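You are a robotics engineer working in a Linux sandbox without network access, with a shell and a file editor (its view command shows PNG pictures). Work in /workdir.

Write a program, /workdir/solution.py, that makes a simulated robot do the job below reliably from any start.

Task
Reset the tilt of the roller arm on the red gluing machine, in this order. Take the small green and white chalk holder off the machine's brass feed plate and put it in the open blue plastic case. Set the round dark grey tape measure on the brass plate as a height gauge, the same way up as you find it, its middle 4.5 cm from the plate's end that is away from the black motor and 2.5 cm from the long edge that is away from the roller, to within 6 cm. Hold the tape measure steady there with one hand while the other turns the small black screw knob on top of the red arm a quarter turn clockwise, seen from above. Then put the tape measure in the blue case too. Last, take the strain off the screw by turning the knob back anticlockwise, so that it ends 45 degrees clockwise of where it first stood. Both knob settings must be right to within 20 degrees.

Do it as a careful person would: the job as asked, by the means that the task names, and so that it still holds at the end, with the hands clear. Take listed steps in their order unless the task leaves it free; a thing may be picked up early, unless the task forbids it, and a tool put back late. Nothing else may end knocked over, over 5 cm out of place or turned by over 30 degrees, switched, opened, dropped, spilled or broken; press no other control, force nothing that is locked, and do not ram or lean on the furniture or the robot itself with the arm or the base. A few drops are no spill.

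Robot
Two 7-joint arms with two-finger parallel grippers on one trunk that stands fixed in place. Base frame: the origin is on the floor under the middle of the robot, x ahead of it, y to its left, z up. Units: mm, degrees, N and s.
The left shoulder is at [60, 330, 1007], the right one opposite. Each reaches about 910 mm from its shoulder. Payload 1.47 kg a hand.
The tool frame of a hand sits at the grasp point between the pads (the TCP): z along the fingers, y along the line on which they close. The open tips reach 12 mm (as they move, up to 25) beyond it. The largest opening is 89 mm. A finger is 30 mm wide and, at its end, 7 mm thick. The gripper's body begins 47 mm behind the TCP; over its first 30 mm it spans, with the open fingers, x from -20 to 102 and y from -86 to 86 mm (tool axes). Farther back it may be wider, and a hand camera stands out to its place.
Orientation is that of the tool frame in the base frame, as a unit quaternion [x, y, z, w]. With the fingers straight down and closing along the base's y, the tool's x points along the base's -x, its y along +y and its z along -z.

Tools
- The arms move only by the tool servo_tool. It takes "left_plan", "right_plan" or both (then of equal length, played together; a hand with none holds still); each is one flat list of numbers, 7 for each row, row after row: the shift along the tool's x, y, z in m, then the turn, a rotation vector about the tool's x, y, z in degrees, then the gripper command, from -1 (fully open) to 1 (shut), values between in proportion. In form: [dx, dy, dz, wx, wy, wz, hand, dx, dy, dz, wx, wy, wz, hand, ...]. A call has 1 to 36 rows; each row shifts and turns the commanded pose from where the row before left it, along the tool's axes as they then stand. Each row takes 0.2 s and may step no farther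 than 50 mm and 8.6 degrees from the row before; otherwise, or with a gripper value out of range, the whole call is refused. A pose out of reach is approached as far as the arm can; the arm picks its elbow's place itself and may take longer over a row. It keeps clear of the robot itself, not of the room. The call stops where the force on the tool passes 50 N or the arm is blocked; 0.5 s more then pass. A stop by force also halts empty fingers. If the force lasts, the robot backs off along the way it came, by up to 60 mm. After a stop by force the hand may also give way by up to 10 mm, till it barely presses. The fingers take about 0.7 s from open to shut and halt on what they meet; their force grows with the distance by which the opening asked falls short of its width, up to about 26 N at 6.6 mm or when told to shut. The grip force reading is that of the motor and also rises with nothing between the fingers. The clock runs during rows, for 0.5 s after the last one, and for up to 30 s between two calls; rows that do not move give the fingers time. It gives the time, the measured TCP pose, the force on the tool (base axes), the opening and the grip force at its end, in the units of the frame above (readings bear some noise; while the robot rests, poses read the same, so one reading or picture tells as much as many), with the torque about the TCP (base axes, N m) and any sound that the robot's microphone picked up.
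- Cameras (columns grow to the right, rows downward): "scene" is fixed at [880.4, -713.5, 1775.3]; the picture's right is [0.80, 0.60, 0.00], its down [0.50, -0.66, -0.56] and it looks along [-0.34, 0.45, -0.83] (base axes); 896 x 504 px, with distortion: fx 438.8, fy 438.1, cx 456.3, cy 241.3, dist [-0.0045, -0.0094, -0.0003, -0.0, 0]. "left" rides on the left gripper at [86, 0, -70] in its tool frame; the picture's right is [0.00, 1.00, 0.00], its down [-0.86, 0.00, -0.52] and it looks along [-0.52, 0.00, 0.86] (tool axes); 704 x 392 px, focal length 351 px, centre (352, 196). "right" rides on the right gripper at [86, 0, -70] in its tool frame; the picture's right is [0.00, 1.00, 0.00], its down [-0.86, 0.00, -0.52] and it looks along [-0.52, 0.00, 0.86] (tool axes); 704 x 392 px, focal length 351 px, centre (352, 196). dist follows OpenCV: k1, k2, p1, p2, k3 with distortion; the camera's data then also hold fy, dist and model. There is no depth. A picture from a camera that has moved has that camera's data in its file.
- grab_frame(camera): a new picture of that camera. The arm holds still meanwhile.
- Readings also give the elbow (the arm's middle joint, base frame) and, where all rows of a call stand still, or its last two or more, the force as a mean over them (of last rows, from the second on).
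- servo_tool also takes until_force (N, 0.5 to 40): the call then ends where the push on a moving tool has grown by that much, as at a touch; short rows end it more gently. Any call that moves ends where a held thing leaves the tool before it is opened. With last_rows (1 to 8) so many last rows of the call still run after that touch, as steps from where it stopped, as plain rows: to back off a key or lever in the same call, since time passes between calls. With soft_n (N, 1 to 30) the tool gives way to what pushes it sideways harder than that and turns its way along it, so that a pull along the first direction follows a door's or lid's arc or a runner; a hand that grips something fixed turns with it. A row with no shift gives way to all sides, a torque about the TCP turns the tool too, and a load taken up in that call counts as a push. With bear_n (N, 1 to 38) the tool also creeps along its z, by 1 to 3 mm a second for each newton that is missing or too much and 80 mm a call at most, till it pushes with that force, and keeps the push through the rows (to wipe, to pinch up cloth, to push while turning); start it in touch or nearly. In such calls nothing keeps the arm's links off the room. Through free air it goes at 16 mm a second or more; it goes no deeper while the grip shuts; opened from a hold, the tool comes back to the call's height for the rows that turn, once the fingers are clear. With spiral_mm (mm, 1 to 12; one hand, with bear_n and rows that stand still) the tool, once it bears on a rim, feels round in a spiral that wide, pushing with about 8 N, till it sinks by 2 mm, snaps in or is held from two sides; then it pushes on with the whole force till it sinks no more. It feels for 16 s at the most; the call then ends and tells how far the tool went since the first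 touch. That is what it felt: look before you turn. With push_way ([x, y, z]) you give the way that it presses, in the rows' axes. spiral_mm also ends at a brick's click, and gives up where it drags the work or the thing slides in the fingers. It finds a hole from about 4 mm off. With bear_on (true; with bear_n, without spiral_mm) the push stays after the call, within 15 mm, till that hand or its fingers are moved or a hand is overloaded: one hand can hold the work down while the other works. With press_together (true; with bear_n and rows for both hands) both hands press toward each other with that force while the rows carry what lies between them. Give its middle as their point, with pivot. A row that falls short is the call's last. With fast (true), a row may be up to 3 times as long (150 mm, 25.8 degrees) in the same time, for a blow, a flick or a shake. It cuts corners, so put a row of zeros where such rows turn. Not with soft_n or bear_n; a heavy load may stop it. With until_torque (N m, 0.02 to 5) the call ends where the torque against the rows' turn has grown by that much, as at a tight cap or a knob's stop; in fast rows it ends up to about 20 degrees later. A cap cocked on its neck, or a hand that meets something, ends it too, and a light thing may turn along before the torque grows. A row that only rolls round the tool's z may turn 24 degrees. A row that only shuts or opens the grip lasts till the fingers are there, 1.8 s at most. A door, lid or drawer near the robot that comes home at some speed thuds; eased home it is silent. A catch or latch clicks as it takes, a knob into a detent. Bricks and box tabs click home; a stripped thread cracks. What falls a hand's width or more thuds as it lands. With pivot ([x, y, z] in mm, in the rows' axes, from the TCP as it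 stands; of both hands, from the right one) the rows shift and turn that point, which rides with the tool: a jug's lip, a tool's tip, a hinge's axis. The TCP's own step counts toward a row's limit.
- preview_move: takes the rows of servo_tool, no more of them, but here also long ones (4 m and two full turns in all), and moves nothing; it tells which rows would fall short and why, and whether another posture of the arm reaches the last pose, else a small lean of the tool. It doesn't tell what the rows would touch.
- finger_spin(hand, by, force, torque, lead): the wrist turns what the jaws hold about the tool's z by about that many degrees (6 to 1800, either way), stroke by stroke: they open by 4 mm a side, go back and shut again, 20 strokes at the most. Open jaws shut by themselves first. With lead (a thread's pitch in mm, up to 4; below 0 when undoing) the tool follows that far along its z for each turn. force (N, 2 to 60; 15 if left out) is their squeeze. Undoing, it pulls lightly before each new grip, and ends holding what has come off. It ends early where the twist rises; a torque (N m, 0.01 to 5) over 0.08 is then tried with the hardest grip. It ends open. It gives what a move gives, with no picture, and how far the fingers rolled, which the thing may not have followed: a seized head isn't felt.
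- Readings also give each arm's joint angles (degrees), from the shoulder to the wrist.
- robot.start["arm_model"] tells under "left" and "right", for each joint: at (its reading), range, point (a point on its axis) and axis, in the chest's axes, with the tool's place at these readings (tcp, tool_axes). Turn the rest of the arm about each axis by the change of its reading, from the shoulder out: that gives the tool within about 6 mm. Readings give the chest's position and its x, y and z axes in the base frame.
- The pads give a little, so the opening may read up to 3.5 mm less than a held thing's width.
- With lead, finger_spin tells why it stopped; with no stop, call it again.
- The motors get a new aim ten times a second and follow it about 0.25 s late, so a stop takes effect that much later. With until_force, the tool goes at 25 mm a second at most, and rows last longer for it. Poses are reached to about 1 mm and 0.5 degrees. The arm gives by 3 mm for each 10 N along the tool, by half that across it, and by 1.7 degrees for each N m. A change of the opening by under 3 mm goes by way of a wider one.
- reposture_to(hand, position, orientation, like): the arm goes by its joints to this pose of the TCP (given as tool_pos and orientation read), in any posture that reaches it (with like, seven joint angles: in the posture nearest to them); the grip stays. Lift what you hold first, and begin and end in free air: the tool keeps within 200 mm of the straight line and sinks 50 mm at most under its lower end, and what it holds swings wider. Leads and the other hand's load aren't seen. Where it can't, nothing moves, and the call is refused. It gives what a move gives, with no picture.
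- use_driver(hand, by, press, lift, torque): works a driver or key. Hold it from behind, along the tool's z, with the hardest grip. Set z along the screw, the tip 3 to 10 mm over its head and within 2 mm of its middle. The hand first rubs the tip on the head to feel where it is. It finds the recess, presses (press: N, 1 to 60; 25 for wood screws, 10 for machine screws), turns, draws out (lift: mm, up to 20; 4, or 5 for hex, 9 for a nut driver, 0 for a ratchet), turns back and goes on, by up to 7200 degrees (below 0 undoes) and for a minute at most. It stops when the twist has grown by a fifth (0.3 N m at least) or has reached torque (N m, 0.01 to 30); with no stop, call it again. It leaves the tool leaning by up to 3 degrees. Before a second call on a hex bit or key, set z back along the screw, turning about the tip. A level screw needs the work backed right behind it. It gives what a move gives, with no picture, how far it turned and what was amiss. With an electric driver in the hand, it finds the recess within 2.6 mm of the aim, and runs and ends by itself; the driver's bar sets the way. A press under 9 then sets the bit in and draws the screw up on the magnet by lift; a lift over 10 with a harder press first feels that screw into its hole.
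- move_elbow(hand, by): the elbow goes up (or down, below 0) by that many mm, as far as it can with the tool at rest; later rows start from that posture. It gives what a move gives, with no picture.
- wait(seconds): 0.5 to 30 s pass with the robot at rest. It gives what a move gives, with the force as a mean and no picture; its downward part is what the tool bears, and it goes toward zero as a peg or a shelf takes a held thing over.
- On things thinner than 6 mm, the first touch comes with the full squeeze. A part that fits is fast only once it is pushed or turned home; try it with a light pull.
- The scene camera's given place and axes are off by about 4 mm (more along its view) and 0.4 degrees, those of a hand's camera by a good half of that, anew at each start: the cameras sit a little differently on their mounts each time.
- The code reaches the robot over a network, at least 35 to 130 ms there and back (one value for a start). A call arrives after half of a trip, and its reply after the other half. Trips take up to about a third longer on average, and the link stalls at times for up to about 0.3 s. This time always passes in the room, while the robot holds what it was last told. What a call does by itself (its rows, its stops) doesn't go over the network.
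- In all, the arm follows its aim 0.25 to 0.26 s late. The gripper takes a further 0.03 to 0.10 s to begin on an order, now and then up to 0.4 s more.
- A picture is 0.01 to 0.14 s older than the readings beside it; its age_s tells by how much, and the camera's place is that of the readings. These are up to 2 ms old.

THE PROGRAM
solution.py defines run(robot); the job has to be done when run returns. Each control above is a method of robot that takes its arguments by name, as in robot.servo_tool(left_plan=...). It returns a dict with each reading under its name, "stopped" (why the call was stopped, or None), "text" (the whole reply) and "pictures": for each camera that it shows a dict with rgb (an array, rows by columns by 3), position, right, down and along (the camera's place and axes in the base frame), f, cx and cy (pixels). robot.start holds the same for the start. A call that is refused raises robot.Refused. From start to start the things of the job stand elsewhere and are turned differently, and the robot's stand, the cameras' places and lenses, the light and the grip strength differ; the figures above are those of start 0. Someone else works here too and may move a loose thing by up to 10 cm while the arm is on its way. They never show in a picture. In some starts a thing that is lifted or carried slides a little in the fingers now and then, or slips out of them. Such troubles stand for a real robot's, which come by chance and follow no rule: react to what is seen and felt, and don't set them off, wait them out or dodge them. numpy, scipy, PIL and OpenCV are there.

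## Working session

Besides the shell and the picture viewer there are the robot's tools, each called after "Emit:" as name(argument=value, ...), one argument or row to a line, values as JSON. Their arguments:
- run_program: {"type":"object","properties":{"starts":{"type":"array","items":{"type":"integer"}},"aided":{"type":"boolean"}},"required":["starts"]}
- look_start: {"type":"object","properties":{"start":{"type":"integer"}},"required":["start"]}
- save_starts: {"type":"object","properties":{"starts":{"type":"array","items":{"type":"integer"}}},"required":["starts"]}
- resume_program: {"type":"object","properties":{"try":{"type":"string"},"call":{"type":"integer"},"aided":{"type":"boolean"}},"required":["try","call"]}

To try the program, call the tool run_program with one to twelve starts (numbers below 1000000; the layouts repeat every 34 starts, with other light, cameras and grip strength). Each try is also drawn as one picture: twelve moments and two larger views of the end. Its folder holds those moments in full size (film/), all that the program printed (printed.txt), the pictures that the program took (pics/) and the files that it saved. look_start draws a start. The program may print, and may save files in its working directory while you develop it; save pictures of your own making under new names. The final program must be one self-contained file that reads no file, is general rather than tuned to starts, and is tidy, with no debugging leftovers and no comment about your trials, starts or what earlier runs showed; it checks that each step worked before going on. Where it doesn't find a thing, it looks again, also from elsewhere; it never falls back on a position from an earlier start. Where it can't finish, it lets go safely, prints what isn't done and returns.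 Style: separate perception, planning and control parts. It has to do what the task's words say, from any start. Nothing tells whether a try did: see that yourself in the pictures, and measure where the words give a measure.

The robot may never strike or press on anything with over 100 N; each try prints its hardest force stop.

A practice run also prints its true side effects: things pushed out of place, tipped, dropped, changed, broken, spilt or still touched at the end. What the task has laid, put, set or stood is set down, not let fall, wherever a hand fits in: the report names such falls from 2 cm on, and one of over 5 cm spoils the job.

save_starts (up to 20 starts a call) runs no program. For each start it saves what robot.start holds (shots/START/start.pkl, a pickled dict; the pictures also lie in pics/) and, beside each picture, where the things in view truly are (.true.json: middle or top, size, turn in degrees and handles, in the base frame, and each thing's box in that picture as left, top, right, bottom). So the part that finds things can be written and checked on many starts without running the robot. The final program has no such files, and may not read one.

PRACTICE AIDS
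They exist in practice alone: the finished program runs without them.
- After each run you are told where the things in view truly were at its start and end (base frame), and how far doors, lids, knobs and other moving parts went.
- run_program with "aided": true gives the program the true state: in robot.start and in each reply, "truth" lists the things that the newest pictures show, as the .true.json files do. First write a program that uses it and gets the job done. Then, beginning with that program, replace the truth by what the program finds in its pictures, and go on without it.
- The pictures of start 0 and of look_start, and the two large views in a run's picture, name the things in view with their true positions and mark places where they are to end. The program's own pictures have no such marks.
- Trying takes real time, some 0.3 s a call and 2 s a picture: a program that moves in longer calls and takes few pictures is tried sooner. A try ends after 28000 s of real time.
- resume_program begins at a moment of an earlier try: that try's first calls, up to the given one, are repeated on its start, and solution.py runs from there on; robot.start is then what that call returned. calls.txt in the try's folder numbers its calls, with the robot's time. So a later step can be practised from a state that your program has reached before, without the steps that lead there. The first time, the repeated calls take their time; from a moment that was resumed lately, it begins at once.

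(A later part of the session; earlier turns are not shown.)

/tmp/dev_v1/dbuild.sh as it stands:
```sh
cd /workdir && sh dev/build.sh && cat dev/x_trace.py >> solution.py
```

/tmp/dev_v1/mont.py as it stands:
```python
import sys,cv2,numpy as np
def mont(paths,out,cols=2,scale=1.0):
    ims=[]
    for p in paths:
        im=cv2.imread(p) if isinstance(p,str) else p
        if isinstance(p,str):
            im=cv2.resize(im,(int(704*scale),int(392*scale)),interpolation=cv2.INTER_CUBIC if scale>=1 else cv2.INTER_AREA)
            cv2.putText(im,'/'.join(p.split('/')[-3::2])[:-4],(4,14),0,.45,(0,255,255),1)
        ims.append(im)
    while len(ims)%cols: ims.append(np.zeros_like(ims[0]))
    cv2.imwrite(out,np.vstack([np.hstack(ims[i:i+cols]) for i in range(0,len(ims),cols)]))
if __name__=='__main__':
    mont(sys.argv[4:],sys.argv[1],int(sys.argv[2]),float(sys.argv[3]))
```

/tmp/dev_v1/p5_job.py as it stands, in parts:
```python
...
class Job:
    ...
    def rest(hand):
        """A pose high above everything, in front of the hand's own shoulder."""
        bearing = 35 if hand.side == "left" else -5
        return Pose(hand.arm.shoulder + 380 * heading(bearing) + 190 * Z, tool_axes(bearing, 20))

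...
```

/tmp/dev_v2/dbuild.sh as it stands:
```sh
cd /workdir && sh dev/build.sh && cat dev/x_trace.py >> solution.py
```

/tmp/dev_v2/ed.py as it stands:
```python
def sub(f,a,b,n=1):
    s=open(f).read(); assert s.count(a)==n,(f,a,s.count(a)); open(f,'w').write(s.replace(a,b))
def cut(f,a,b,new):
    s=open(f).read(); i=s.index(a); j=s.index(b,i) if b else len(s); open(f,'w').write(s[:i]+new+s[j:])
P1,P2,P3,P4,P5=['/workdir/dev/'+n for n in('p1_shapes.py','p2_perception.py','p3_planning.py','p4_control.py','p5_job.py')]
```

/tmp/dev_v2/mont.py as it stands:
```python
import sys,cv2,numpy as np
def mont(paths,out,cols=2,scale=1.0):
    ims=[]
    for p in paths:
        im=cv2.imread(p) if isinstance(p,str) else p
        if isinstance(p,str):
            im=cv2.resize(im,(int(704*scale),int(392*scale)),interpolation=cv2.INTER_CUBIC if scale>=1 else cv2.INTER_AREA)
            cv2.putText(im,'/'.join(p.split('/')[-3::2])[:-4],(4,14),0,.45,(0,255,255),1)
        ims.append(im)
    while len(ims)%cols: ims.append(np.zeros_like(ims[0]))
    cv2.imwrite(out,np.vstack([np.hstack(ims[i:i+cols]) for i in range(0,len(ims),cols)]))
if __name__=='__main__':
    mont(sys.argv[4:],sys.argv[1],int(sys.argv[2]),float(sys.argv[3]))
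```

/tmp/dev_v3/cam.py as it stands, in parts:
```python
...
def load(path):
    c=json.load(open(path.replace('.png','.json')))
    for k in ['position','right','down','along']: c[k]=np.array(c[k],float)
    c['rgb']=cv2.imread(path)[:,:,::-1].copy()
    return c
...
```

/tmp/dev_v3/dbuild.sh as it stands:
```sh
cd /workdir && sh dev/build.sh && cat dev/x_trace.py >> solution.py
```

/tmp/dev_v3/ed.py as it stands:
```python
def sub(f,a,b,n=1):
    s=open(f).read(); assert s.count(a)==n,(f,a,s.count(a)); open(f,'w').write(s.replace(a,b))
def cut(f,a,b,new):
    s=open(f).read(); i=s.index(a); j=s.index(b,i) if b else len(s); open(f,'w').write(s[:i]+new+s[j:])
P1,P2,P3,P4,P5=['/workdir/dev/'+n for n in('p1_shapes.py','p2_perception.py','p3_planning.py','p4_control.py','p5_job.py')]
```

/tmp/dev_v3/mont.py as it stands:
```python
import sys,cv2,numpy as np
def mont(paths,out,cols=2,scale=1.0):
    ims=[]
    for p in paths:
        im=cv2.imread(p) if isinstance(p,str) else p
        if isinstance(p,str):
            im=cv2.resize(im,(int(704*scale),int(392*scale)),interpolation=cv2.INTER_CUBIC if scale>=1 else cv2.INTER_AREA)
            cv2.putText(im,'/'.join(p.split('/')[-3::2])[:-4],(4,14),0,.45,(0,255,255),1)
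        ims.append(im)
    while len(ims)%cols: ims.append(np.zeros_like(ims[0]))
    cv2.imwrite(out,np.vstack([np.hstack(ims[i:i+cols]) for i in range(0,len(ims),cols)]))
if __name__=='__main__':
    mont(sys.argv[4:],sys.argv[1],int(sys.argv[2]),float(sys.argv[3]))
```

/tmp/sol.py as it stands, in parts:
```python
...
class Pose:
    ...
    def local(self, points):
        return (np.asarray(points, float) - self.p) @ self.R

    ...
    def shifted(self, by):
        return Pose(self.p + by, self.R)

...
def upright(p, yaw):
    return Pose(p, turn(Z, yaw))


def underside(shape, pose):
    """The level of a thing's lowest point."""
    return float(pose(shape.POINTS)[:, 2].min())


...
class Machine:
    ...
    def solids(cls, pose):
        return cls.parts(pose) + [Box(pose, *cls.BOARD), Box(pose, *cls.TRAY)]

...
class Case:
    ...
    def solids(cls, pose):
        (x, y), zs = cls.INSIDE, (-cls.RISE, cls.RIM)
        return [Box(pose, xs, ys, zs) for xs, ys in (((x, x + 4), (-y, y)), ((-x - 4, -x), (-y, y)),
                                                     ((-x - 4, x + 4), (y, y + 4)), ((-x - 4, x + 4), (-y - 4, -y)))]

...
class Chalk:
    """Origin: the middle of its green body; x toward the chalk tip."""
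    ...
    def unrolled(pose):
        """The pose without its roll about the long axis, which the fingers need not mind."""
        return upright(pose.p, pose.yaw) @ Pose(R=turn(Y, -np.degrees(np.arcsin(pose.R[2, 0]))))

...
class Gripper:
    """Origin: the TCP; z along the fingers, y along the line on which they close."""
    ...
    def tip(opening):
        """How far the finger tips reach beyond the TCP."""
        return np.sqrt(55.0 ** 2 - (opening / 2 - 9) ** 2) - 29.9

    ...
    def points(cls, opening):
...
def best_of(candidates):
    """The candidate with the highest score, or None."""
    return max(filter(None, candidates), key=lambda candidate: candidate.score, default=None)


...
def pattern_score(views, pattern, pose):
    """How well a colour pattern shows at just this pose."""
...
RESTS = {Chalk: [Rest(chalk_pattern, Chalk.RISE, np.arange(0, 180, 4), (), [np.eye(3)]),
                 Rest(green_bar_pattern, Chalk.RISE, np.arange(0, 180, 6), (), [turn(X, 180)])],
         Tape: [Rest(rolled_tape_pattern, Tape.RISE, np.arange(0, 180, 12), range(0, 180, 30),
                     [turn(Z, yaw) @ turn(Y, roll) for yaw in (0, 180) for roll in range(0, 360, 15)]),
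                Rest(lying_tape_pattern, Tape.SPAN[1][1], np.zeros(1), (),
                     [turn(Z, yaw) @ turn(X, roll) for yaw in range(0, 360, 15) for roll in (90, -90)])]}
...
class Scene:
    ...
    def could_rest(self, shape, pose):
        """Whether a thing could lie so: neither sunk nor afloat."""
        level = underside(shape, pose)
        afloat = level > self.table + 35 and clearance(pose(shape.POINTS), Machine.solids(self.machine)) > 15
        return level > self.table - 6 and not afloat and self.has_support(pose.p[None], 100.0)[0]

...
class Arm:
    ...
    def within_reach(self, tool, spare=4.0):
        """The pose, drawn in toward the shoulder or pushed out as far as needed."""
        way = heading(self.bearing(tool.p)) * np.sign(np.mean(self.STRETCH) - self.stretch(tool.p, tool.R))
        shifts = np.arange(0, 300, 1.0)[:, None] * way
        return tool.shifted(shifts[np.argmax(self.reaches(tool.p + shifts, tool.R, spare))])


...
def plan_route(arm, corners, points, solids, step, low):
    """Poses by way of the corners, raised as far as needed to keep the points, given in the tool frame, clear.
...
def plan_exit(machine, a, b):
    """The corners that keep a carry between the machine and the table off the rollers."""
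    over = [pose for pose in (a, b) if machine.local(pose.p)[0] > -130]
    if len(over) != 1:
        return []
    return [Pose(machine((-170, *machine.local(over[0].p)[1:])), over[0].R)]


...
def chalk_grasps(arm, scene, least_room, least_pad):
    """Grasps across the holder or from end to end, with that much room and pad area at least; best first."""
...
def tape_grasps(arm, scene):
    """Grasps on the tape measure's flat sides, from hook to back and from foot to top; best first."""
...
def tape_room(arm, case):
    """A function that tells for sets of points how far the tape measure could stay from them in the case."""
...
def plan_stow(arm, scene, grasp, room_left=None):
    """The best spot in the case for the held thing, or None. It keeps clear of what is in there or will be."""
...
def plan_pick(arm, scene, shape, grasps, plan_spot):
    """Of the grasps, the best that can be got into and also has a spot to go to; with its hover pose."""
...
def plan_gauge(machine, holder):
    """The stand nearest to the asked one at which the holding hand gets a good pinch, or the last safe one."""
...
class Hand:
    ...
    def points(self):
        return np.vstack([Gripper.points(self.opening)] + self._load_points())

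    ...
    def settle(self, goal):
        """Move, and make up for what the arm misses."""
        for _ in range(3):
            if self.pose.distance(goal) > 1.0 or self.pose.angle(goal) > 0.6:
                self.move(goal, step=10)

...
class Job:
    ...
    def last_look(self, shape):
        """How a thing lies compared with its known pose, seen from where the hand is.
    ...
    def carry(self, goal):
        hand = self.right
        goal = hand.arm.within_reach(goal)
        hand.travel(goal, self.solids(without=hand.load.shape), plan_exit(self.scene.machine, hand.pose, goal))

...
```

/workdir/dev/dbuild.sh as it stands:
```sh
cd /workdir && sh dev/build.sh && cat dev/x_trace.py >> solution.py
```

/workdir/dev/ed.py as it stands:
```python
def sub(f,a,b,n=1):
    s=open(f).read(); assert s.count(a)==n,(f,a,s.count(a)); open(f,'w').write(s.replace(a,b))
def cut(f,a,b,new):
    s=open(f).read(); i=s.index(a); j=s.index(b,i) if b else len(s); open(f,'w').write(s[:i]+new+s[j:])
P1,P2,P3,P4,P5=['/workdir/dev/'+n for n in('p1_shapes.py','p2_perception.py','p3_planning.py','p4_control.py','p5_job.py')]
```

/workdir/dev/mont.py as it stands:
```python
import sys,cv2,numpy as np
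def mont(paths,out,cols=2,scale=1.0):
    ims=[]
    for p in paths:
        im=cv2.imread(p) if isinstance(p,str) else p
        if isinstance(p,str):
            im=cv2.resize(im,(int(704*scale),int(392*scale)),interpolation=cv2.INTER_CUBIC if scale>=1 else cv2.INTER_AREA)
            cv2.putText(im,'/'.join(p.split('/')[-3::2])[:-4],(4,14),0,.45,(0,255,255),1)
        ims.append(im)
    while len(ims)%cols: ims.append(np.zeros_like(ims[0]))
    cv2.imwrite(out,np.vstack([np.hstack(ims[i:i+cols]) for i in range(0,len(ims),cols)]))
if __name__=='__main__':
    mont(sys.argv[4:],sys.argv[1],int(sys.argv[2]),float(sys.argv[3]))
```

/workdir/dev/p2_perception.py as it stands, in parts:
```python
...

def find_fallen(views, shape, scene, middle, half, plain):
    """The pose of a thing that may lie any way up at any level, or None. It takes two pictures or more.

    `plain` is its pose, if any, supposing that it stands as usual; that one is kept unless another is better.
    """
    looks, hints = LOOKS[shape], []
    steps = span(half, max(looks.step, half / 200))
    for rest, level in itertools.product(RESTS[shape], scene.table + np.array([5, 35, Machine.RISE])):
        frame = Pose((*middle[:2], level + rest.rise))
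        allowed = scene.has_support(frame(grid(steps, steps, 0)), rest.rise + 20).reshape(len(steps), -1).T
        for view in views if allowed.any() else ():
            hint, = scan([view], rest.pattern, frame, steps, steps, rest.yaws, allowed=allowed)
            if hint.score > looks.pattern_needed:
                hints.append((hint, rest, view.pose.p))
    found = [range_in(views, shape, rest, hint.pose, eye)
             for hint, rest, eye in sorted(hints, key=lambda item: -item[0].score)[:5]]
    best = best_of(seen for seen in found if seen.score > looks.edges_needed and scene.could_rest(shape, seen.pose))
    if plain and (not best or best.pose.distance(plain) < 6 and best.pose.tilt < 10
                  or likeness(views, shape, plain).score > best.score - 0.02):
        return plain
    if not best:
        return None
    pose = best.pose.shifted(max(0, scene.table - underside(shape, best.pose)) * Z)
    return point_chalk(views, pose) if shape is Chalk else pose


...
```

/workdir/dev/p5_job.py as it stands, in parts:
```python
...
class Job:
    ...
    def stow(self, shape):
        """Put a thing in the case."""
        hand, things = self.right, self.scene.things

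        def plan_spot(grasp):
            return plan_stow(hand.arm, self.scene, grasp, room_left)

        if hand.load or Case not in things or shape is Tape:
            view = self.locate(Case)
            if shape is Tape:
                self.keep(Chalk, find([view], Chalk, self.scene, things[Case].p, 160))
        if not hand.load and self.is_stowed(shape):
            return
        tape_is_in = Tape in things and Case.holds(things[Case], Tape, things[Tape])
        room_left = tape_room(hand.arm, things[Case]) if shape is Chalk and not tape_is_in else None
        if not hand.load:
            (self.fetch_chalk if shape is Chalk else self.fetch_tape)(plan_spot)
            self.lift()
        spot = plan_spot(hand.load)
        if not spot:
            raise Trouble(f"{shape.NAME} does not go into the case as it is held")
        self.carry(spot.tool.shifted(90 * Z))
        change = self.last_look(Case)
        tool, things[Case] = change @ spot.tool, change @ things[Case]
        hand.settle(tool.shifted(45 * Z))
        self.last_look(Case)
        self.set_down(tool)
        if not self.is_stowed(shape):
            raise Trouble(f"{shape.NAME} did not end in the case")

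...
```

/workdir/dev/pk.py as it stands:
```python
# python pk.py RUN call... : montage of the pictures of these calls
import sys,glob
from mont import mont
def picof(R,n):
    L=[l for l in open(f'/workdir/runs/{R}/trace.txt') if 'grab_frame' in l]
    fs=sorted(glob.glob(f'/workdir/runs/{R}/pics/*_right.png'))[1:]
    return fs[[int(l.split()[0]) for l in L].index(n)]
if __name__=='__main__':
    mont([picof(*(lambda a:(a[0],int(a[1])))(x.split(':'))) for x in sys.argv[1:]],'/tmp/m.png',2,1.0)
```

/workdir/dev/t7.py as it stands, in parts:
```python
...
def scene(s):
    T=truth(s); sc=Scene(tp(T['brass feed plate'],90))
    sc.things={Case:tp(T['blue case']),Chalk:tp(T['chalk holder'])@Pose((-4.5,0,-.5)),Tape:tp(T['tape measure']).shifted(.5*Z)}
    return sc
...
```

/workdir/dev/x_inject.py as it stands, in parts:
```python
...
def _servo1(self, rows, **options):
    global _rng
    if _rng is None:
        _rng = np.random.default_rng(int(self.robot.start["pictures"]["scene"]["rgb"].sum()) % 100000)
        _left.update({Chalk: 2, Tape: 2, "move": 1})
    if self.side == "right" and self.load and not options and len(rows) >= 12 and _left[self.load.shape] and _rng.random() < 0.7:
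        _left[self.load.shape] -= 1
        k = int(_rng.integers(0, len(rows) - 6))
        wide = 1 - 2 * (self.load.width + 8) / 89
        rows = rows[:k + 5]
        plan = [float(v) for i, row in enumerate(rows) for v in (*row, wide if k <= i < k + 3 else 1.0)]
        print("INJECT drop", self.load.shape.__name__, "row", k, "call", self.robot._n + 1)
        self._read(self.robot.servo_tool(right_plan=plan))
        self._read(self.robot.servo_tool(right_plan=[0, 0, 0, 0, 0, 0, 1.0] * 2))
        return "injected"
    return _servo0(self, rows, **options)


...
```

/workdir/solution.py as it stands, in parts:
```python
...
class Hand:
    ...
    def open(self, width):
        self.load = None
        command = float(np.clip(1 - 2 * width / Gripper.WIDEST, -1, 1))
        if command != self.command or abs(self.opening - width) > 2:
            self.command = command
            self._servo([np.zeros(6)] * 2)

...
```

```bash
cd /workdir/dev; python - <<'E'
from ed import *
sub(P2,'''    best = best_of(seen for seen in found if seen.score > looks.edges_needed and scene.could_rest(shape, seen.pose))
''','''    best = best_of(seen for seen in found if seen.score > looks.edges_needed and scene.could_rest(shape, seen.pose)
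                   and (shape is Tape or sum(has_chalk_colours(view, seen.pose) for view in views) > 1))
''')
sub(P2,'''def find_fallen(''','''def has_chalk_colours(view, pose):
    return any(pattern_score([view], rest.pattern, Chalk.unrolled(pose)) > 0.35 for rest in RESTS[Chalk])


def find_fallen(''')
sub(P5,'''        self.carry(spot.tool.shifted(90 * Z))
        change = self.last_look(Case)
        tool, things[Case] = change @ spot.tool, change @ things[Case]
        hand.settle(tool.shifted(45 * Z))
''','''        self.carry(spot.tool.shifted(44 * Z))
        change = self.last_look(Case)
        tool, things[Case] = change @ spot.tool, change @ things[Case]
        hand.settle(tool.shifted(34 * Z))
''')
E
cat > t19.py <<'E'
# height of the carried thing's underside over the case floor vs distance from the goal
from t7 import *
for s in (0,5,10,22,31):
    sc=scene(s); gs=plan_gauge(sc.machine,L); sc.things[Tape]=gs; room=tape_room(R,sc.things[Case])
    for shape in (Chalk,Tape):
        G=chalk_grasps(R,sc,1.5,45) if shape is Chalk else tape_grasps(R,sc)
        if shape is Chalk: tp_=sc.things.pop(Tape); G=chalk_grasps(R,sc,1.5,45)
        f=lambda g:plan_stow(R,sc,g,room if shape is Chalk else None)
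        p=plan_pick(R,sc,shape,G,f)
        if shape is Chalk: sc.things[Tape]=tp_
        if not p: continue
        g,h=p; sp=f(g); pts=np.vstack([Gripper.points(g.width),g.held(shape.POINTS)]); a=g.tool.shifted(80*Z); a=R.within_reach(a); goal=sp.tool.shifted(44*Z)
        pts=np.vstack([pts,Gripper.tip(0)*Z-(2*shape.RISE-20)*a.R[2]])
        route=plan_route(R,[a,*plan_exit(sc.machine,a,goal),goal],pts,[x for x in sc.solids(shape)],20,True)
        print(s,shape.__name__,[(int(np.linalg.norm((q.p-goal.p)[:2])),int(underside(shape,q@g.held)-724)) for q in route[-9:]])
        if shape is Chalk: sc.things[Chalk]=sp.thing
E
python t19.py
```

```text
0 Chalk [(138, 27), (120, 47), (103, 57), (86, 57), (69, 51), (51, 57), (34, 50), (17, 47), (0, 43)]
0 Tape [(136, 67), (119, 51), (102, 39), (85, 53), (68, 64), (51, 65), (34, 65), (17, 60), (0, 43)]
5 Chalk [(128, 49), (112, 29), (96, 33), (80, 53), (64, 52), (48, 52), (32, 49), (16, 47), (0, 44)]
5 Tape [(132, 40), (115, 40), (99, 46), (82, 57), (66, 68), (49, 66), (33, 66), (16, 47), (0, 44)]
10 Chalk [(132, 36), (115, 25), (99, 40), (82, 52), (66, 57), (49, 54), (33, 46), (16, 46), (0, 43)]
10 Tape [(114, 39), (97, 39), (81, 45), (65, 54), (48, 63), (32, 67), (16, 64), (0, 44), (0, 43)]
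22 Tape [(145, 39), (127, 39), (109, 45), (90, 57), (72, 68), (54, 71), (36, 62), (18, 48), (0, 43)]
31 Chalk [(137, 39), (119, 51), (102, 52), (85, 52), (68, 52), (51, 57), (34, 49), (17, 46), (0, 44)]
31 Tape [(136, 46), (119, 57), (102, 57), (85, 67), (68, 71), (51, 65), (34, 55), (17, 47), (0, 44)]
```

```bash
cd /workdir; sed -i 's/_left.update({Chalk: 2, Tape: 2, "move": 1})/_left.update({Chalk: 1, Tape: 3, "move": 1})/' dev/x_inject.py; sh dev/dbuild.sh; cat dev/x_inject.py >> solution.py; python -c "import ast;ast.parse(open('solution.py').read())"
```

```text
(no output)
```

Emit:
run_program(
  starts=[61,62,63,64,65,66,67,68,69,70,71,72],
  aided=true,
)

```text
start 61: the program ran to its end; ended at 710 s after 309 calls; force stops 0; side effects: none; picture: runs/027_start61/film.png
truly, at the start (base frame, mm): chalk holder middle [741.0, -380.0, 887.0], turned -45.0 degrees; blue case top [608.0, 16.0, 724.0], turned 117.0 degrees; tape measure middle [408.0, -156.0, 753.0], turned 151.0 degrees; brass feed plate top [779.0, -416.0, 881.0], turned -135.0 degrees; roller gap knob middle [883.0, -554.0, 963.0], turned to -0.0 degrees (shut -180.0, open 540.0); size 43 right insole middle [517.0, -680.0, 888.0]; size 43 right insole middle [521.0, -677.0, 879.0]; size 43 right insole middle [524.0, -674.0, 870.0]; size 43 left insole middle [502.0, -811.0, 963.0]; size 43 left insole middle [507.0, -814.0, 953.0]; size 43 left insole middle [509.0, -809.0, 945.0]; size 43 left insole middle [497.0, -799.0, 928.0]; size 43 left insole middle [490.0, -794.0, 920.0]; size 43 left insole middle [499.0, -808.0, 937.0]; size 43 left insole middle [495.0, -792.0, 911.0]; size 43 left insole middle [481.0, -780.0, 895.0]
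truly, at the end (base frame, mm): chalk holder middle [585.0, 26.0, 729.0], turned 57.0 degrees; blue case top [608.0, 16.0, 724.0], turned 117.0 degrees; tape measure middle [634.0, 0.0, 757.0], turned -153.0 degrees; brass feed plate top [779.0, -416.0, 881.0], turned -135.0 degrees; roller gap knob middle [883.0, -554.0, 963.0], turned to 44.4 degrees (shut -180.0, open 540.0)
truly, parts that move: roller gap knob turns from -180 (shut) to 540 (open) degrees: -0 at the start, -0.1 to 88.4 on the way, 44.4 at the end; pressure roller turns from 0 (shut) to 360 (open) degrees: 0 at the start, 0 to 0 on the way, 0 at the end; gap screw slides from -3 (shut) to 7 (open) mm: -0 at the start, -0 to 1 on the way, 0.5 at the end; glue roller turns from 0 (shut) to 360 (open) degrees: 0 at the start, 0 to 0 on the way, 0 at the end; glue valve turns from 65 (shut) to 0 (open) degrees: 65 at the start, 65 to 65 on the way, 65 at the end; pressure arm turns from 0 (shut) to 14 (open) degrees: -0 at the start, -0 to 0.5 on the way, 0.2 at the end
INJECT case belief shifted, call 28
Trouble: the blue case does not show where it was seen
Trouble: the tape measure slipped out of the fingers
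INJECT drop Tape row 10 call 80
Trouble: the tape measure slipped out of the fingers
INJECT drop Tape row 12 call 129
Trouble: the tape measure slipped out of the fingers
The job is done.

start 62: the program ran to its end; ended at 931 s after 379 calls; force stops 0; side effects: none; picture: runs/027_start62/film.png
truly, at the start (base frame, mm): chalk holder middle [749.0, -470.0, 887.0], turned -5.0 degrees; blue case top [527.0, 15.0, 724.0], turned 172.0 degrees; tape measure middle [396.0, -73.0, 753.0], turned -94.0 degrees; brass feed plate top [743.0, -452.0, 881.0], turned -135.0 degrees; roller gap knob middle [847.0, -590.0, 963.0], turned to -0.0 degrees (shut -180.0, open 540.0)
truly, at the end (base frame, mm): chalk holder middle [540.0, -6.0, 729.0], turned 44.0 degrees; blue case top [527.0, 15.0, 724.0], turned 172.0 degrees; tape measure middle [522.0, 30.0, 757.0], turned -138.0 degrees; brass feed plate top [743.0, -452.0, 881.0], turned -135.0 degrees; roller gap knob middle [847.0, -589.0, 963.0], turned to 45.8 degrees (shut -180.0, open 540.0)
truly, parts that move: roller gap knob turns from -180 (shut) to 540 (open) degrees: -0 at the start, -0 to 89.4 on the way, 45.8 at the end; pressure roller turns from 0 (shut) to 360 (open) degrees: 0 at the start, 0 to 0 on the way, -0 at the end; gap screw slides from -3 (shut) to 7 (open) mm: -0 at the start, -0 to 1 on the way, 0.5 at the end; glue roller turns from 0 (shut) to 360 (open) degrees: 0 at the start, 0 to 0 on the way, 0 at the end; glue valve turns from 65 (shut) to 0 (open) degrees: 65 at the start, 65 to 65 on the way, 65 at the end; pressure arm turns from 0 (shut) to 14 (open) degrees: -0 at the start, -0 to 0.5 on the way, 0.3 at the end
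INJECT drop Chalk row 4 call 30
Trouble: the chalk holder slipped out of the fingers
INJECT case belief shifted, call 71
Trouble: the blue case does not show where it was seen
INJECT drop Tape row 14 call 124
Trouble: the tape measure slipped out of the fingers
INJECT drop Tape row 7 call 160
Trouble: the right arm was stopped: injected
INJECT drop Tape row 10 call 187
Trouble: the tape measure slipped out of the fingers
Trouble: the tape measure slipped out of the fingers
The job is done.

start 63: the program ran to its end; ended at 892 s after 340 calls; force stops 0; side effects: none; picture: runs/027_start63/film.png
truly, at the start (base frame, mm): chalk holder middle [710.0, -424.0, 887.0], turned 68.0 degrees; blue case top [639.0, 0.0, 724.0], turned -69.0 degrees; tape measure middle [329.0, -214.0, 753.0], turned -148.0 degrees; brass feed plate top [743.0, -452.0, 881.0], turned -135.0 degrees; roller gap knob middle [847.0, -590.0, 963.0], turned to -0.0 degrees (shut -180.0, open 540.0)
truly, at the end (base frame, mm): chalk holder middle [617.0, 9.0, 729.0], turned 61.0 degrees; blue case top [639.0, 0.0, 724.0], turned -69.0 degrees; tape measure middle [653.0, -1.0, 757.0], turned -120.0 degrees; brass feed plate top [743.0, -452.0, 881.0], turned -135.0 degrees; roller gap knob middle [847.0, -589.0, 963.0], turned to 44.6 degrees (shut -180.0, open 540.0)
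truly, parts that move: roller gap knob turns from -180 (shut) to 540 (open) degrees: -0 at the start, -0 to 89.1 on the way, 44.6 at the end; pressure roller turns from 0 (shut) to 360 (open) degrees: 0 at the start, 0 to 0 on the way, 0 at the end; gap screw slides from -3 (shut) to 7 (open) mm: -0 at the start, -0 to 1 on the way, 0.5 at the end; glue roller turns from 0 (shut) to 360 (open) degrees: 0 at the start, 0 to 0 on the way, 0 at the end; glue valve turns from 65 (shut) to 0 (open) degrees: 65 at the start, 65 to 65 on the way, 65 at the end; pressure arm turns from 0 (shut) to 14 (open) degrees: -0 at the start, -0 to 0.5 on the way, 0.3 at the end
INJECT drop Tape row 14 call 56
Trouble: the tape measure slipped out of the fingers
INJECT drop Tape row 8 call 100
Trouble: the tape measure slipped out of the fingers
INJECT drop Tape row 6 call 129
Trouble: the tape measure slipped out of the fingers
Trouble: the tape measure does not show where it was seen
Trouble: the tape measure does not show where it was seen
INJECT case belief shifted, call 191
The job is done.

start 64: the program ran to its end; ended at 720 s after 332 calls; force stops 0; side effects: none; picture: runs/027_start64/film.png
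truly, at the start (base frame, mm): chalk holder middle [799.0, -466.0, 887.0], turned -53.0 degrees; blue case top [629.0, 77.0, 724.0], turned 8.0 degrees; tape measure middle [571.0, -55.0, 753.0], turned 17.0 degrees; brass feed plate top [779.0, -416.0, 881.0], turned -135.0 degrees; roller gap knob middle [883.0, -554.0, 963.0], turned to -0.0 degrees (shut -180.0, open 540.0)
truly, at the end (base frame, mm): chalk holder middle [620.0, 100.0, 729.0], turned 19.0 degrees; blue case top [629.0, 77.0, 724.0], turned 8.0 degrees; tape measure middle [635.0, 55.0, 757.0], turned -152.0 degrees; brass feed plate top [779.0, -416.0, 881.0], turned -135.0 degrees; roller gap knob middle [883.0, -554.0, 963.0], turned to 43.9 degrees (shut -180.0, open 540.0); size 43 right insole middle [517.0, -680.0, 888.0]
truly, parts that move: roller gap knob turns from -180 (shut) to 540 (open) degrees: -0 at the start, -0.1 to 89.1 on the way, 43.9 at the end; pressure roller turns from 0 (shut) to 360 (open) degrees: 0 at the start, 0 to 0 on the way, 0 at the end; gap screw slides from -3 (shut) to 7 (open) mm: -0 at the start, -0 to 1 on the way, 0.5 at the end; glue roller turns from 0 (shut) to 360 (open) degrees: 0 at the start, 0 to 0 on the way, 0 at the end; glue valve turns from 65 (shut) to 0 (open) degrees: 65 at the start, 65 to 65 on the way, 65 at the end; pressure arm turns from 0 (shut) to 14 (open) degrees: -0 at the start, -0 to 0.5 on the way, 0.2 at the end
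INJECT case belief shifted, call 57
INJECT drop Tape row 7 call 59
Trouble: the tape measure slipped out of the fingers
INJECT drop Tape row 6 call 85
Trouble: the tape measure slipped out of the fingers
INJECT drop Tape row 0 call 136
Trouble: the tape measure slipped out of the fingers
The job is done.

start 65: the program ran to its end; ended at 2597 s after 1045 calls; force stops 0; side effects: none; picture: runs/027_start65/film.png
truly, at the start (base frame, mm): chalk holder middle [756.0, -446.0, 887.0], turned -43.0 degrees; blue case top [484.0, 5.0, 724.0], turned -138.0 degrees; tape measure middle [330.0, -196.0, 753.0], turned 175.0 degrees; brass feed plate top [743.0, -452.0, 881.0], turned -135.0 degrees; roller gap knob middle [847.0, -590.0, 963.0], turned to -0.0 degrees (shut -180.0, open 540.0)
truly, at the end (base frame, mm): chalk holder middle [497.0, -17.0, 729.0], turned 32.0 degrees; blue case top [484.0, 5.0, 724.0], turned -138.0 degrees; tape measure middle [360.0, -216.0, 736.0], turned 112.0 degrees; brass feed plate top [743.0, -452.0, 881.0], turned -135.0 degrees; roller gap knob middle [848.0, -589.0, 963.0], turned to 89.4 degrees (shut -180.0, open 540.0)
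truly, parts that move: roller gap knob turns from -180 (shut) to 540 (open) degrees: -0 at the start, -0 to 89.4 on the way, 89.4 at the end; pressure roller turns from 0 (shut) to 360 (open) degrees: 0 at the start, 0 to 0 on the way, -0 at the end; gap screw slides from -3 (shut) to 7 (open) mm: -0 at the start, -0 to 1 on the way, 1 at the end; glue roller turns from 0 (shut) to 360 (open) degrees: 0 at the start, 0 to 0 on the way, 0 at the end; glue valve turns from 65 (shut) to 0 (open) degrees: 65 at the start, 65 to 65 on the way, 65 at the end; pressure arm turns from 0 (shut) to 14 (open) degrees: -0 at the start, -0 to 0.5 on the way, 0.5 at the end
INJECT drop Chalk row 18 call 29
Trouble: the chalk holder slipped out of the fingers
INJECT drop Tape row 10 call 80
Trouble: the tape measure slipped out of the fingers
INJECT drop Tape row 12 call 206
Trouble: the tape measure slipped out of the fingers
INJECT case belief shifted, call 231
Trouble: the tape measure does not show where it was seen
Trouble: the tape measure does not show where it was seen
Trouble: no grasp of the tape measure leads to its place
Trouble: no grasp of the tape measure leads to its place
Trouble: the tape measure does not show where it was seen
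Trouble: the tape measure does not show where it was seen
Trouble: no grasp of the tape measure leads to its place
Not done: put the tape measure in the case; turn the knob back to 45 degrees; see that both things still lie in the case

start 66: the program ran to its end; ended at 473 s after 176 calls; force stops 0; side effects: chalk holder was dropped, not set down; chalk holder was let fall 6 cm into its place; picture: runs/027_start66/film.png
truly, at the start (base frame, mm): chalk holder middle [717.0, -429.0, 887.0], turned -134.0 degrees; blue case top [442.0, -165.0, 724.0], turned -39.0 degrees; tape measure middle [386.0, -25.0, 753.0], turned -118.0 degrees; brass feed plate top [743.0, -452.0, 881.0], turned -135.0 degrees; roller gap knob middle [847.0, -590.0, 963.0], turned to -0.0 degrees (shut -180.0, open 540.0)
truly, at the end (base frame, mm): chalk holder middle [544.0, -278.0, 725.0], turned -136.0 degrees; blue case top [442.0, -165.0, 724.0], turned -39.0 degrees; tape measure middle [386.0, -25.0, 753.0], turned -118.0 degrees; brass feed plate top [743.0, -452.0, 881.0], turned -135.0 degrees; roller gap knob middle [847.0, -590.0, 963.0], turned to -0.0 degrees (shut -180.0, open 540.0)
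truly, parts that move: roller gap knob turns from -180 (shut) to 540 (open) degrees: -0 at the start, -0 to -0 on the way, -0 at the end; pressure roller turns from 0 (shut) to 360 (open) degrees: 0 at the start, 0 to 0 on the way, 0 at the end; gap screw slides from -3 (shut) to 7 (open) mm: -0 at the start, -0 to -0 on the way, -0 at the end; glue roller turns from 0 (shut) to 360 (open) degrees: 0 at the start, 0 to 0 on the way, 0 at the end; glue valve turns from 65 (shut) to 0 (open) degrees: 65 at the start, 65 to 65 on the way, 65 at the end; pressure arm turns from 0 (shut) to 14 (open) degrees: -0 at the start, -0 to -0 on the way, -0 at the end
Trouble: the chalk holder does not show where it was seen
INJECT case belief shifted, call 36
INJECT drop Chalk row 11 call 37
Trouble: the chalk holder slipped out of the fingers
Trouble: the fingers met something on the way to the chalk holder
Trouble: the fingers met something on the way to the chalk holder
Trouble: there is no room for the fingers at the chalk holder
Trouble: the fingers met something on the way to the chalk holder
Trouble: the fingers met something on the way to the chalk holder
Trouble: the fingers did not get hold of the chalk holder
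Not done: put the chalk holder in the case; set the tape measure on the plate; hold the tape measure and turn the knob a quarter turn clockwise; let go of the tape measure; put the tape measure in the case; turn the knob back to 45 degrees; see that both things still lie in the case

start 67: the program ran to its end; ended at 824 s after 374 calls; force stops 0; side effects: none; picture: runs/027_start67/film.png
truly, at the start (base frame, mm): chalk holder middle [827.0, -459.0, 887.0], turned -148.0 degrees; blue case top [521.0, 59.0, 724.0], turned -102.0 degrees; tape measure middle [330.0, -80.0, 753.0], turned 5.0 degrees; brass feed plate top [779.0, -416.0, 881.0], turned -135.0 degrees; roller gap knob middle [883.0, -554.0, 963.0], turned to -0.0 degrees (shut -180.0, open 540.0)
truly, at the end (base frame, mm): chalk holder middle [498.0, 74.0, 729.0], turned -143.0 degrees; blue case top [521.0, 59.0, 724.0], turned -102.0 degrees; tape measure middle [537.0, 52.0, 757.0], turned 48.0 degrees; brass feed plate top [779.0, -416.0, 881.0], turned -135.0 degrees; roller gap knob middle [883.0, -554.0, 963.0], turned to 43.8 degrees (shut -180.0, open 540.0)
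truly, parts that move: roller gap knob turns from -180 (shut) to 540 (open) degrees: -0 at the start, -0 to 89.6 on the way, 43.8 at the end; pressure roller turns from 0 (shut) to 360 (open) degrees: 0 at the start, 0 to 0 on the way, -0 at the end; gap screw slides from -3 (shut) to 7 (open) mm: -0 at the start, -0 to 1 on the way, 0.5 at the end; glue roller turns from 0 (shut) to 360 (open) degrees: 0 at the start, 0 to 0 on the way, 0 at the end; glue valve turns from 65 (shut) to 0 (open) degrees: 65 at the start, 65 to 65 on the way, 65 at the end; pressure arm turns from 0 (shut) to 14 (open) degrees: -0 at the start, -0 to 0.5 on the way, 0.2 at the end
INJECT case belief shifted, call 29
INJECT drop Chalk row 24 call 31
Trouble: the chalk holder slipped out of the fingers
Trouble: the blue case does not show where it was seen
INJECT drop Tape row 10 call 96
Trouble: the tape measure slipped out of the fingers
INJECT drop Tape row 12 call 122
Trouble: the tape measure slipped out of the fingers
Trouble: the tape measure did not come to rest where it should
INJECT drop Tape row 3 call 174
Trouble: the tape measure slipped out of the fingers
Trouble: the tape measure did not come to rest where it should
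The job is done.

start 68: the program ran to its end; ended at 968 s after 378 calls; force stops 0; side effects: none; picture: runs/027_start68/film.png
truly, at the start (base frame, mm): chalk holder middle [798.0, -420.0, 887.0], turned -22.0 degrees; blue case top [685.0, 55.0, 724.0], turned 44.0 degrees; tape measure middle [412.0, -163.0, 753.0], turned 173.0 degrees; brass feed plate top [779.0, -416.0, 881.0], turned -135.0 degrees; roller gap knob middle [883.0, -554.0, 963.0], turned to -0.0 degrees (shut -180.0, open 540.0); size 43 right insole middle [517.0, -680.0, 888.0]; size 43 right insole middle [521.0, -677.0, 879.0]
truly, at the end (base frame, mm): chalk holder middle [699.0, 31.0, 729.0], turned 34.0 degrees; blue case top [685.0, 55.0, 724.0], turned 44.0 degrees; tape measure middle [672.0, 61.0, 757.0], turned 34.0 degrees; brass feed plate top [779.0, -416.0, 881.0], turned -135.0 degrees; roller gap knob middle [883.0, -554.0, 963.0], turned to 45.5 degrees (shut -180.0, open 540.0)
truly, parts that move: roller gap knob turns from -180 (shut) to 540 (open) degrees: -0 at the start, -0 to 88.7 on the way, 45.5 at the end; pressure roller turns from 0 (shut) to 360 (open) degrees: 0 at the start, 0 to 0 on the way, -0 at the end; gap screw slides from -3 (shut) to 7 (open) mm: -0 at the start, -0 to 1 on the way, 0.5 at the end; glue roller turns from 0 (shut) to 360 (open) degrees: 0 at the start, 0 to 0 on the way, 0 at the end; glue valve turns from 65 (shut) to 0 (open) degrees: 65 at the start, 65 to 65 on the way, 65 at the end; pressure arm turns from 0 (shut) to 14 (open) degrees: -0 at the start, -0 to 0.5 on the way, 0.3 at the end
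INJECT drop Chalk row 10 call 42
Trouble: the chalk holder slipped out of the fingers
INJECT case belief shifted, call 93
INJECT drop Tape row 0 call 95
Trouble: the tape measure slipped out of the fingers
INJECT drop Tape row 2 call 122
Trouble: the tape measure slipped out of the fingers
INJECT drop Tape row 11 call 147
Trouble: the tape measure slipped out of the fingers
Trouble: the tape measure was not found
The job is done.

start 69: the program ran to its end; ended at 710 s after 313 calls; force stops 0; side effects: none; picture: runs/027_start69/film.png
truly, at the start (base frame, mm): chalk holder middle [811.0, -449.0, 887.0], turned 25.0 degrees; blue case top [672.0, 125.0, 724.0], turned -46.0 degrees; tape measure middle [406.0, -123.0, 753.0], turned -150.0 degrees; brass feed plate top [779.0, -416.0, 881.0], turned -135.0 degrees; roller gap knob middle [883.0, -554.0, 963.0], turned to -0.0 degrees (shut -180.0, open 540.0); size 43 right insole middle [517.0, -680.0, 888.0]; size 43 right insole middle [521.0, -677.0, 879.0]; size 43 right insole middle [524.0, -674.0, 870.0]; size 43 left insole middle [502.0, -811.0, 963.0]
truly, at the end (base frame, mm): chalk holder middle [672.0, 102.0, 729.0], turned 13.0 degrees; blue case top [672.0, 125.0, 724.0], turned -46.0 degrees; tape measure middle [674.0, 139.0, 757.0], turned 14.0 degrees; brass feed plate top [779.0, -416.0, 881.0], turned -135.0 degrees; roller gap knob middle [883.0, -554.0, 963.0], turned to 42.3 degrees (shut -180.0, open 540.0); size 43 right insole middle [517.0, -680.0, 888.0]
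truly, parts that move: roller gap knob turns from -180 (shut) to 540 (open) degrees: -0 at the start, -0 to 87.6 on the way, 42.3 at the end; pressure roller turns from 0 (shut) to 360 (open) degrees: 0 at the start, 0 to 0 on the way, -0 at the end; gap screw slides from -3 (shut) to 7 (open) mm: -0 at the start, -0 to 1 on the way, 0.5 at the end; glue roller turns from 0 (shut) to 360 (open) degrees: 0 at the start, 0 to 0 on the way, 0 at the end; glue valve turns from 65 (shut) to 0 (open) degrees: 65 at the start, 65 to 65 on the way, 65 at the end; pressure arm turns from 0 (shut) to 14 (open) degrees: -0 at the start, -0 to 0.5 on the way, 0.2 at the end
INJECT drop Tape row 13 call 58
Trouble: the tape measure slipped out of the fingers
INJECT case belief shifted, call 95
INJECT drop Tape row 3 call 97
Trouble: the tape measure slipped out of the fingers
INJECT drop Tape row 6 call 119
Trouble: the tape measure slipped out of the fingers
The job is done.

start 70: the program ran to its end; ended at 1111 s after 452 calls; force stops 0; side effects: none; picture: runs/027_start70/film.png
truly, at the start (base frame, mm): chalk holder middle [795.0, -464.0, 887.0], turned -54.0 degrees; blue case top [509.0, 21.0, 724.0], turned -179.0 degrees; tape measure middle [429.0, -231.0, 753.0], turned 48.0 degrees; brass feed plate top [779.0, -416.0, 881.0], turned -135.0 degrees; roller gap knob middle [883.0, -554.0, 963.0], turned to -0.0 degrees (shut -180.0, open 540.0)
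truly, at the end (base frame, mm): chalk holder middle [500.0, 48.0, 730.0], turned 41.0 degrees; blue case top [509.0, 21.0, 724.0], turned -179.0 degrees; tape measure middle [515.0, 7.0, 757.0], turned -139.0 degrees; brass feed plate top [779.0, -416.0, 881.0], turned -135.0 degrees; roller gap knob middle [883.0, -554.0, 963.0], turned to 44.8 degrees (shut -180.0, open 540.0)
truly, parts that move: roller gap knob turns from -180 (shut) to 540 (open) degrees: -0 at the start, -0 to 88.8 on the way, 44.8 at the end; pressure roller turns from 0 (shut) to 360 (open) degrees: 0 at the start, 0 to 0 on the way, 0 at the end; gap screw slides from -3 (shut) to 7 (open) mm: -0 at the start, -0 to 1 on the way, 0.5 at the end; glue roller turns from 0 (shut) to 360 (open) degrees: 0 at the start, 0 to 0 on the way, 0 at the end; glue valve turns from 65 (shut) to 0 (open) degrees: 65 at the start, 65 to 65 on the way, 65 at the end; pressure arm turns from 0 (shut) to 14 (open) degrees: -0 at the start, -0 to 0.5 on the way, 0.3 at the end
Trouble: the chalk holder does not show where it was seen
Trouble: the chalk holder slipped out of the fingers
INJECT drop Chalk row 5 call 73
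Trouble: the chalk holder slipped out of the fingers
INJECT case belief shifted, call 98
Trouble: the blue case does not show where it was seen
INJECT drop Tape row 13 call 136
Trouble: the tape measure slipped out of the fingers
INJECT drop Tape row 1 call 205
Trouble: the tape measure slipped out of the fingers
INJECT drop Tape row 6 call 254
Trouble: the tape measure slipped out of the fingers
Trouble: the tape measure did not come to rest where it should
The job is done.

start 71: the program ran to its end; ended at 600 s after 273 calls; force stops 0; side effects: none; picture: runs/027_start71/film.png
truly, at the start (base frame, mm): chalk holder middle [793.0, -432.0, 887.0], turned -45.0 degrees; blue case top [470.0, -87.0, 724.0], turned 45.0 degrees; tape measure middle [367.0, -30.0, 753.0], turned -152.0 degrees; brass feed plate top [779.0, -416.0, 881.0], turned -135.0 degrees; roller gap knob middle [883.0, -554.0, 963.0], turned to -0.0 degrees (shut -180.0, open 540.0)
truly, at the end (base frame, mm): chalk holder middle [485.0, -106.0, 729.0], turned 25.0 degrees; blue case top [470.0, -87.0, 724.0], turned 45.0 degrees; tape measure middle [451.0, -71.0, 757.0], turned -154.0 degrees; brass feed plate top [779.0, -416.0, 881.0], turned -135.0 degrees; roller gap knob middle [883.0, -554.0, 963.0], turned to 42.4 degrees (shut -180.0, open 540.0)
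truly, parts that move: roller gap knob turns from -180 (shut) to 540 (open) degrees: -0 at the start, -0 to 88.4 on the way, 42.4 at the end; pressure roller turns from 0 (shut) to 360 (open) degrees: 0 at the start, 0 to 0 on the way, -0 at the end; gap screw slides from -3 (shut) to 7 (open) mm: -0 at the start, -0 to 1 on the way, 0.5 at the end; glue roller turns from 0 (shut) to 360 (open) degrees: 0 at the start, 0 to 0 on the way, 0 at the end; glue valve turns from 65 (shut) to 0 (open) degrees: 65 at the start, 65 to 65 on the way, 65 at the end; pressure arm turns from 0 (shut) to 14 (open) degrees: -0 at the start, -0 to 0.5 on the way, 0.2 at the end
INJECT drop Chalk row 16 call 31
Trouble: the chalk holder slipped out of the fingers
INJECT drop Tape row 14 call 94
Trouble: the tape measure slipped out of the fingers
The job is done.

start 72: the program ran to its end; ended at 738 s after 337 calls; force stops 0; side effects: none; picture: runs/027_start72/film.png
truly, at the start (base frame, mm): chalk holder middle [804.0, -434.0, 887.0], turned -102.0 degrees; blue case top [551.0, 35.0, 724.0], turned -86.0 degrees; tape measure middle [506.0, -118.0, 753.0], turned -25.0 degrees; brass feed plate top [779.0, -416.0, 881.0], turned -135.0 degrees; roller gap knob middle [883.0, -554.0, 963.0], turned to -0.0 degrees (shut -180.0, open 540.0)
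truly, at the end (base frame, mm): chalk holder middle [579.0, 28.0, 729.0], turned -116.0 degrees; blue case top [551.0, 35.0, 724.0], turned -86.0 degrees; tape measure middle [533.0, 35.0, 757.0], turned -117.0 degrees; brass feed plate top [779.0, -416.0, 881.0], turned -135.0 degrees; roller gap knob middle [883.0, -554.0, 963.0], turned to 44.0 degrees (shut -180.0, open 540.0)
truly, parts that move: roller gap knob turns from -180 (shut) to 540 (open) degrees: -0 at the start, -0 to 87.8 on the way, 44 at the end; pressure roller turns from 0 (shut) to 360 (open) degrees: 0 at the start, 0 to 0 on the way, 0 at the end; gap screw slides from -3 (shut) to 7 (open) mm: -0 at the start, -0 to 1 on the way, 0.5 at the end; glue roller turns from 0 (shut) to 360 (open) degrees: 0 at the start, 0 to 0 on the way, 0 at the end; glue valve turns from 65 (shut) to 0 (open) degrees: 65 at the start, 65 to 65 on the way, 65 at the end; pressure arm turns from 0 (shut) to 14 (open) degrees: -0 at the start, -0 to 0.5 on the way, 0.2 at the end; handle of the glue can turns from 0 (shut) to 90 (open) degrees: -0 at the start, -0 to -0 on the way, -0 at the end
INJECT drop Tape row 0 call 57
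Trouble: the tape measure slipped out of the fingers
INJECT case belief shifted, call 82
INJECT drop Tape row 13 call 84
Trouble: the tape measure slipped out of the fingers
Trouble: the tape measure does not show where it was seen
INJECT drop Tape row 17 call 257
Trouble: the tape measure slipped out of the fingers
The job is done.
```

```bash
cd /workdir; cd dev; grep -v NONE ../runs/027_start66/notes.txt | awk '$1>37' | head -12; grep -E 'STOP|shut<' ../runs/027_start66/trace.txt | awk '$1>37' | cut -c1-200 | head -12; python pk.py 027_start66:$(grep -m1 -n 'last_look' <(awk '$1>40' ../runs/027_start66/trace.txt) | cut -d: -f2 | cut -d' ' -f1) 027_start66:$(awk '$1>40 && /grab_frame/ {print $1; exit}' ../runs/027_start66/trace.txt)
```

```text
46 find Chalk [ 565.  -296.6  725.7] y-130 t0 
46 find_fallen Chalk [ 567.2 -296.8  736.7] y-131 t173 
49 find Case [ 442.2 -165.2  724.2] y142 t0 
55 find_fallen Chalk [ 567.  -295.8  737.4] y-132 t169 
58 confirm Chalk [ 567.  -297.2  737.4] y-130 t169 score 0.74 d 1.4 a 1.3
68 find_fallen Chalk [ 566.8 -296.4  737.5] y-129 t176 
72 confirm Chalk [ 567.  -296.7  737.5] y-130 t176 score 0.78 d 0.4 a 1.0
82 find_fallen Chalk [ 567.1 -296.3  736.4] y-129 t177 
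95 find_fallen Chalk [ 567.2 -296.3  736.6] y-130 t177 
110 find_fallen Chalk [ 566.7 -296.8  737.1] y-136 t162 
116 find_fallen Chalk [ 567.1 -296.2  737. ] y-129 t176 
120 confirm Chalk [ 567.9 -296.   737. ] y-131 t176 score 0.76 d 0.8 a 1.4
62 feel<grip<fetch_chalk<stow servo_tool R n=7 d=[ 0.5  0.5 12.4] g=0.42 until_force=4.0 | t=187.1 p=[571.0, -293.3, 770.0] F=[-0.6, 1.2, 4.5] o=25.7 STOP stopped in row 6 (right hand): the force on t
74 feel<grip<fetch_chalk<stow servo_tool R n=14 d=[-18.6  -0.2  49.2] g=0.42 until_force=4.0 | t=227.1 p=[561.4, -302.9, 777.1] F=[-1.2, 0.2, 2.1] o=26.0 STOP stopped in row 14 (right hand): the force
83 shut<drag<fetch_chalk<stow servo_tool R n=3 d=[0. 0. 0.] g=1.00  | t=250.3 p=[513.8, -242.1, 905.8] F=[1.1, 0.8, -0.5] o=0.0
87 feel<drag<fetch_chalk<stow servo_tool R n=10 d=[ 0.6 -0.7 37.4] g=1.00 until_force=3.0 | t=258.8 p=[566.0, -309.3, 775.6] F=[0.1, -0.6, 2.7] o=0.0 STOP stopped in row 10 (right hand): the force on 
96 shut<drag<fetch_chalk<stow servo_tool R n=3 d=[0. 0. 0.] g=1.00  | t=281.2 p=[512.7, -241.4, 903.4] F=[1.2, -0.6, 0.4] o=0.2
102 feel<drag<fetch_chalk<stow servo_tool R n=9 d=[ 1.2  0.3 17.5] g=1.00 until_force=3.0 | t=291.7 p=[564.5, -307.6, 771.2] F=[-0.7, -0.4, 1.5] o=0.2 STOP stopped in row 4 (right hand): the force on 
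123 feel<grip<fetch_chalk<stow servo_tool R n=8 d=[-0.3  0.8 14.5] g=0.42 until_force=4.0 | t=346.1 p=[570.0, -296.9, 769.9] F=[-1.4, -0.4, 3.0] o=25.6 STOP stopped in row 6 (right hand): the force on
138 feel<grip<fetch_chalk<stow servo_tool R n=7 d=[ 6.2  0.6 12.2] g=0.42 until_force=4.0 | t=379.4 p=[572.2, -290.1, 770.7] F=[-1.4, -0.7, 2.9] o=26.0 STOP stopped in row 6 (right hand): the force on
147 shut<drag<fetch_chalk<stow servo_tool R n=3 d=[0. 0. 0.] g=1.00  | t=406.6 p=[512.8, -242.3, 903.5] F=[0.5, -0.1, -0.1] o=0.0
152 feel<drag<fetch_chalk<stow servo_tool R n=9 d=[ 0.2  0.4 16.7] g=1.00 until_force=3.0 | t=416.1 p=[563.5, -308.4, 769.8] F=[-0.4, -0.1, 2.4] o=0.0 STOP stopped in row 4 (right hand): the force on 
168 feel<grip<fetch_chalk<stow servo_tool R n=7 d=[ 0.3  0.2 13.2] g=0.42 until_force=4.0 | t=461.7 p=[539.3, -267.8, 753.3] F=[0.2, 0.1, 0.0] o=25.8 STOP stopped in row 7 (right hand): the force on t
171 shut<grip<fetch_chalk<stow servo_tool R n=3 d=[0. 0. 0.] g=1.00  | t=464.4 p=[538.9, -267.8, 754.6] F=[-0.3, 0.8, 0.8] o=0.0
```

View /tmp/m.png

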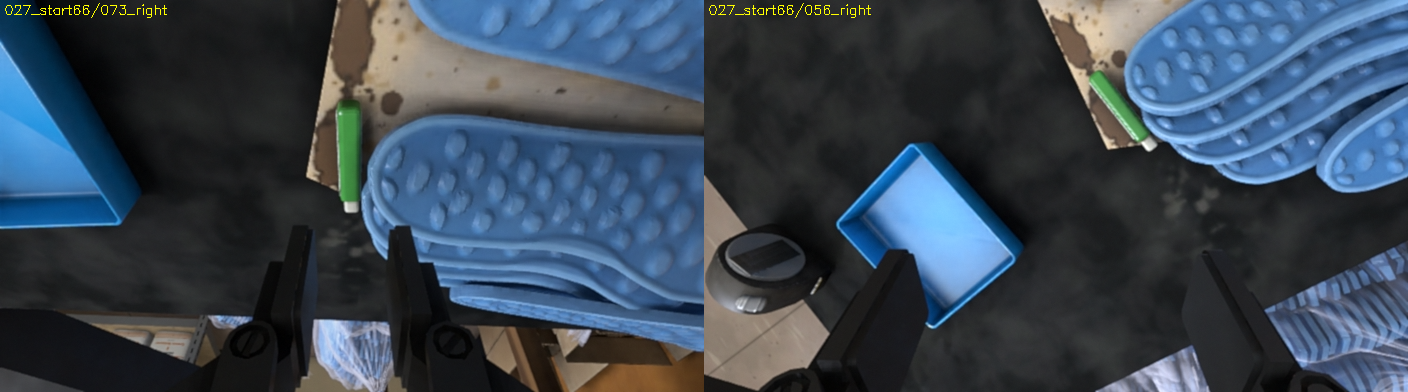

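```bash
cd /workdir/dev; python - <<'E'
from data import *
from collections import defaultdict
D=defaultdict(list)
def things(f):
    t=json.load(open(f)); return t.get('things',t) if isinstance(t,dict) else t
n=0
for s in range(34):
    fs=glob.glob(f'/workdir/shots/{s}/**/*.true.json',recursive=True); T=[x for f in fs for x in things(f)]
    p=[x for x in T if x['name']=='brass feed plate'][0]; m=upright(p['top'],p['yaw']+90)
    for x in T:
        if 'insole' in x['name']: D[tuple(m.local(x.get('centre') or x['top']).round(-1).astype(int).tolist())].append((s,x.get('size'),x.get('yaw')))
for k,v in sorted(D.items()): print(k,len(v),v[0])
E
ls ../runs/026_start58 ../runs/026_start58/pics | head -20
```

```text
(0, -370, 0) 6 (8, None, None)
(0, -370, 10) 6 (8, None, None)
(0, -360, -10) 6 (8, None, None)
(50, -470, 10) 3 (8, None, None)
(60, -470, 40) 3 (8, None, None)
(70, -470, 30) 3 (8, None, None)
(70, -470, 50) 3 (8, None, None)
(80, -480, 60) 3 (8, None, None)
(80, -480, 80) 6 (8, None, None)
(90, -470, 60) 3 (8, None, None)
(90, -470, 70) 3 (8, None, None)
../runs/026_start58:
calls.txt
film
film.png
pics
printed.txt
solution.py

../runs/026_start58/pics:
164_right.json
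164_right.png
174_right.json
174_right.png
184_right.json
184_right.png
195_right.json
195_right.png
```

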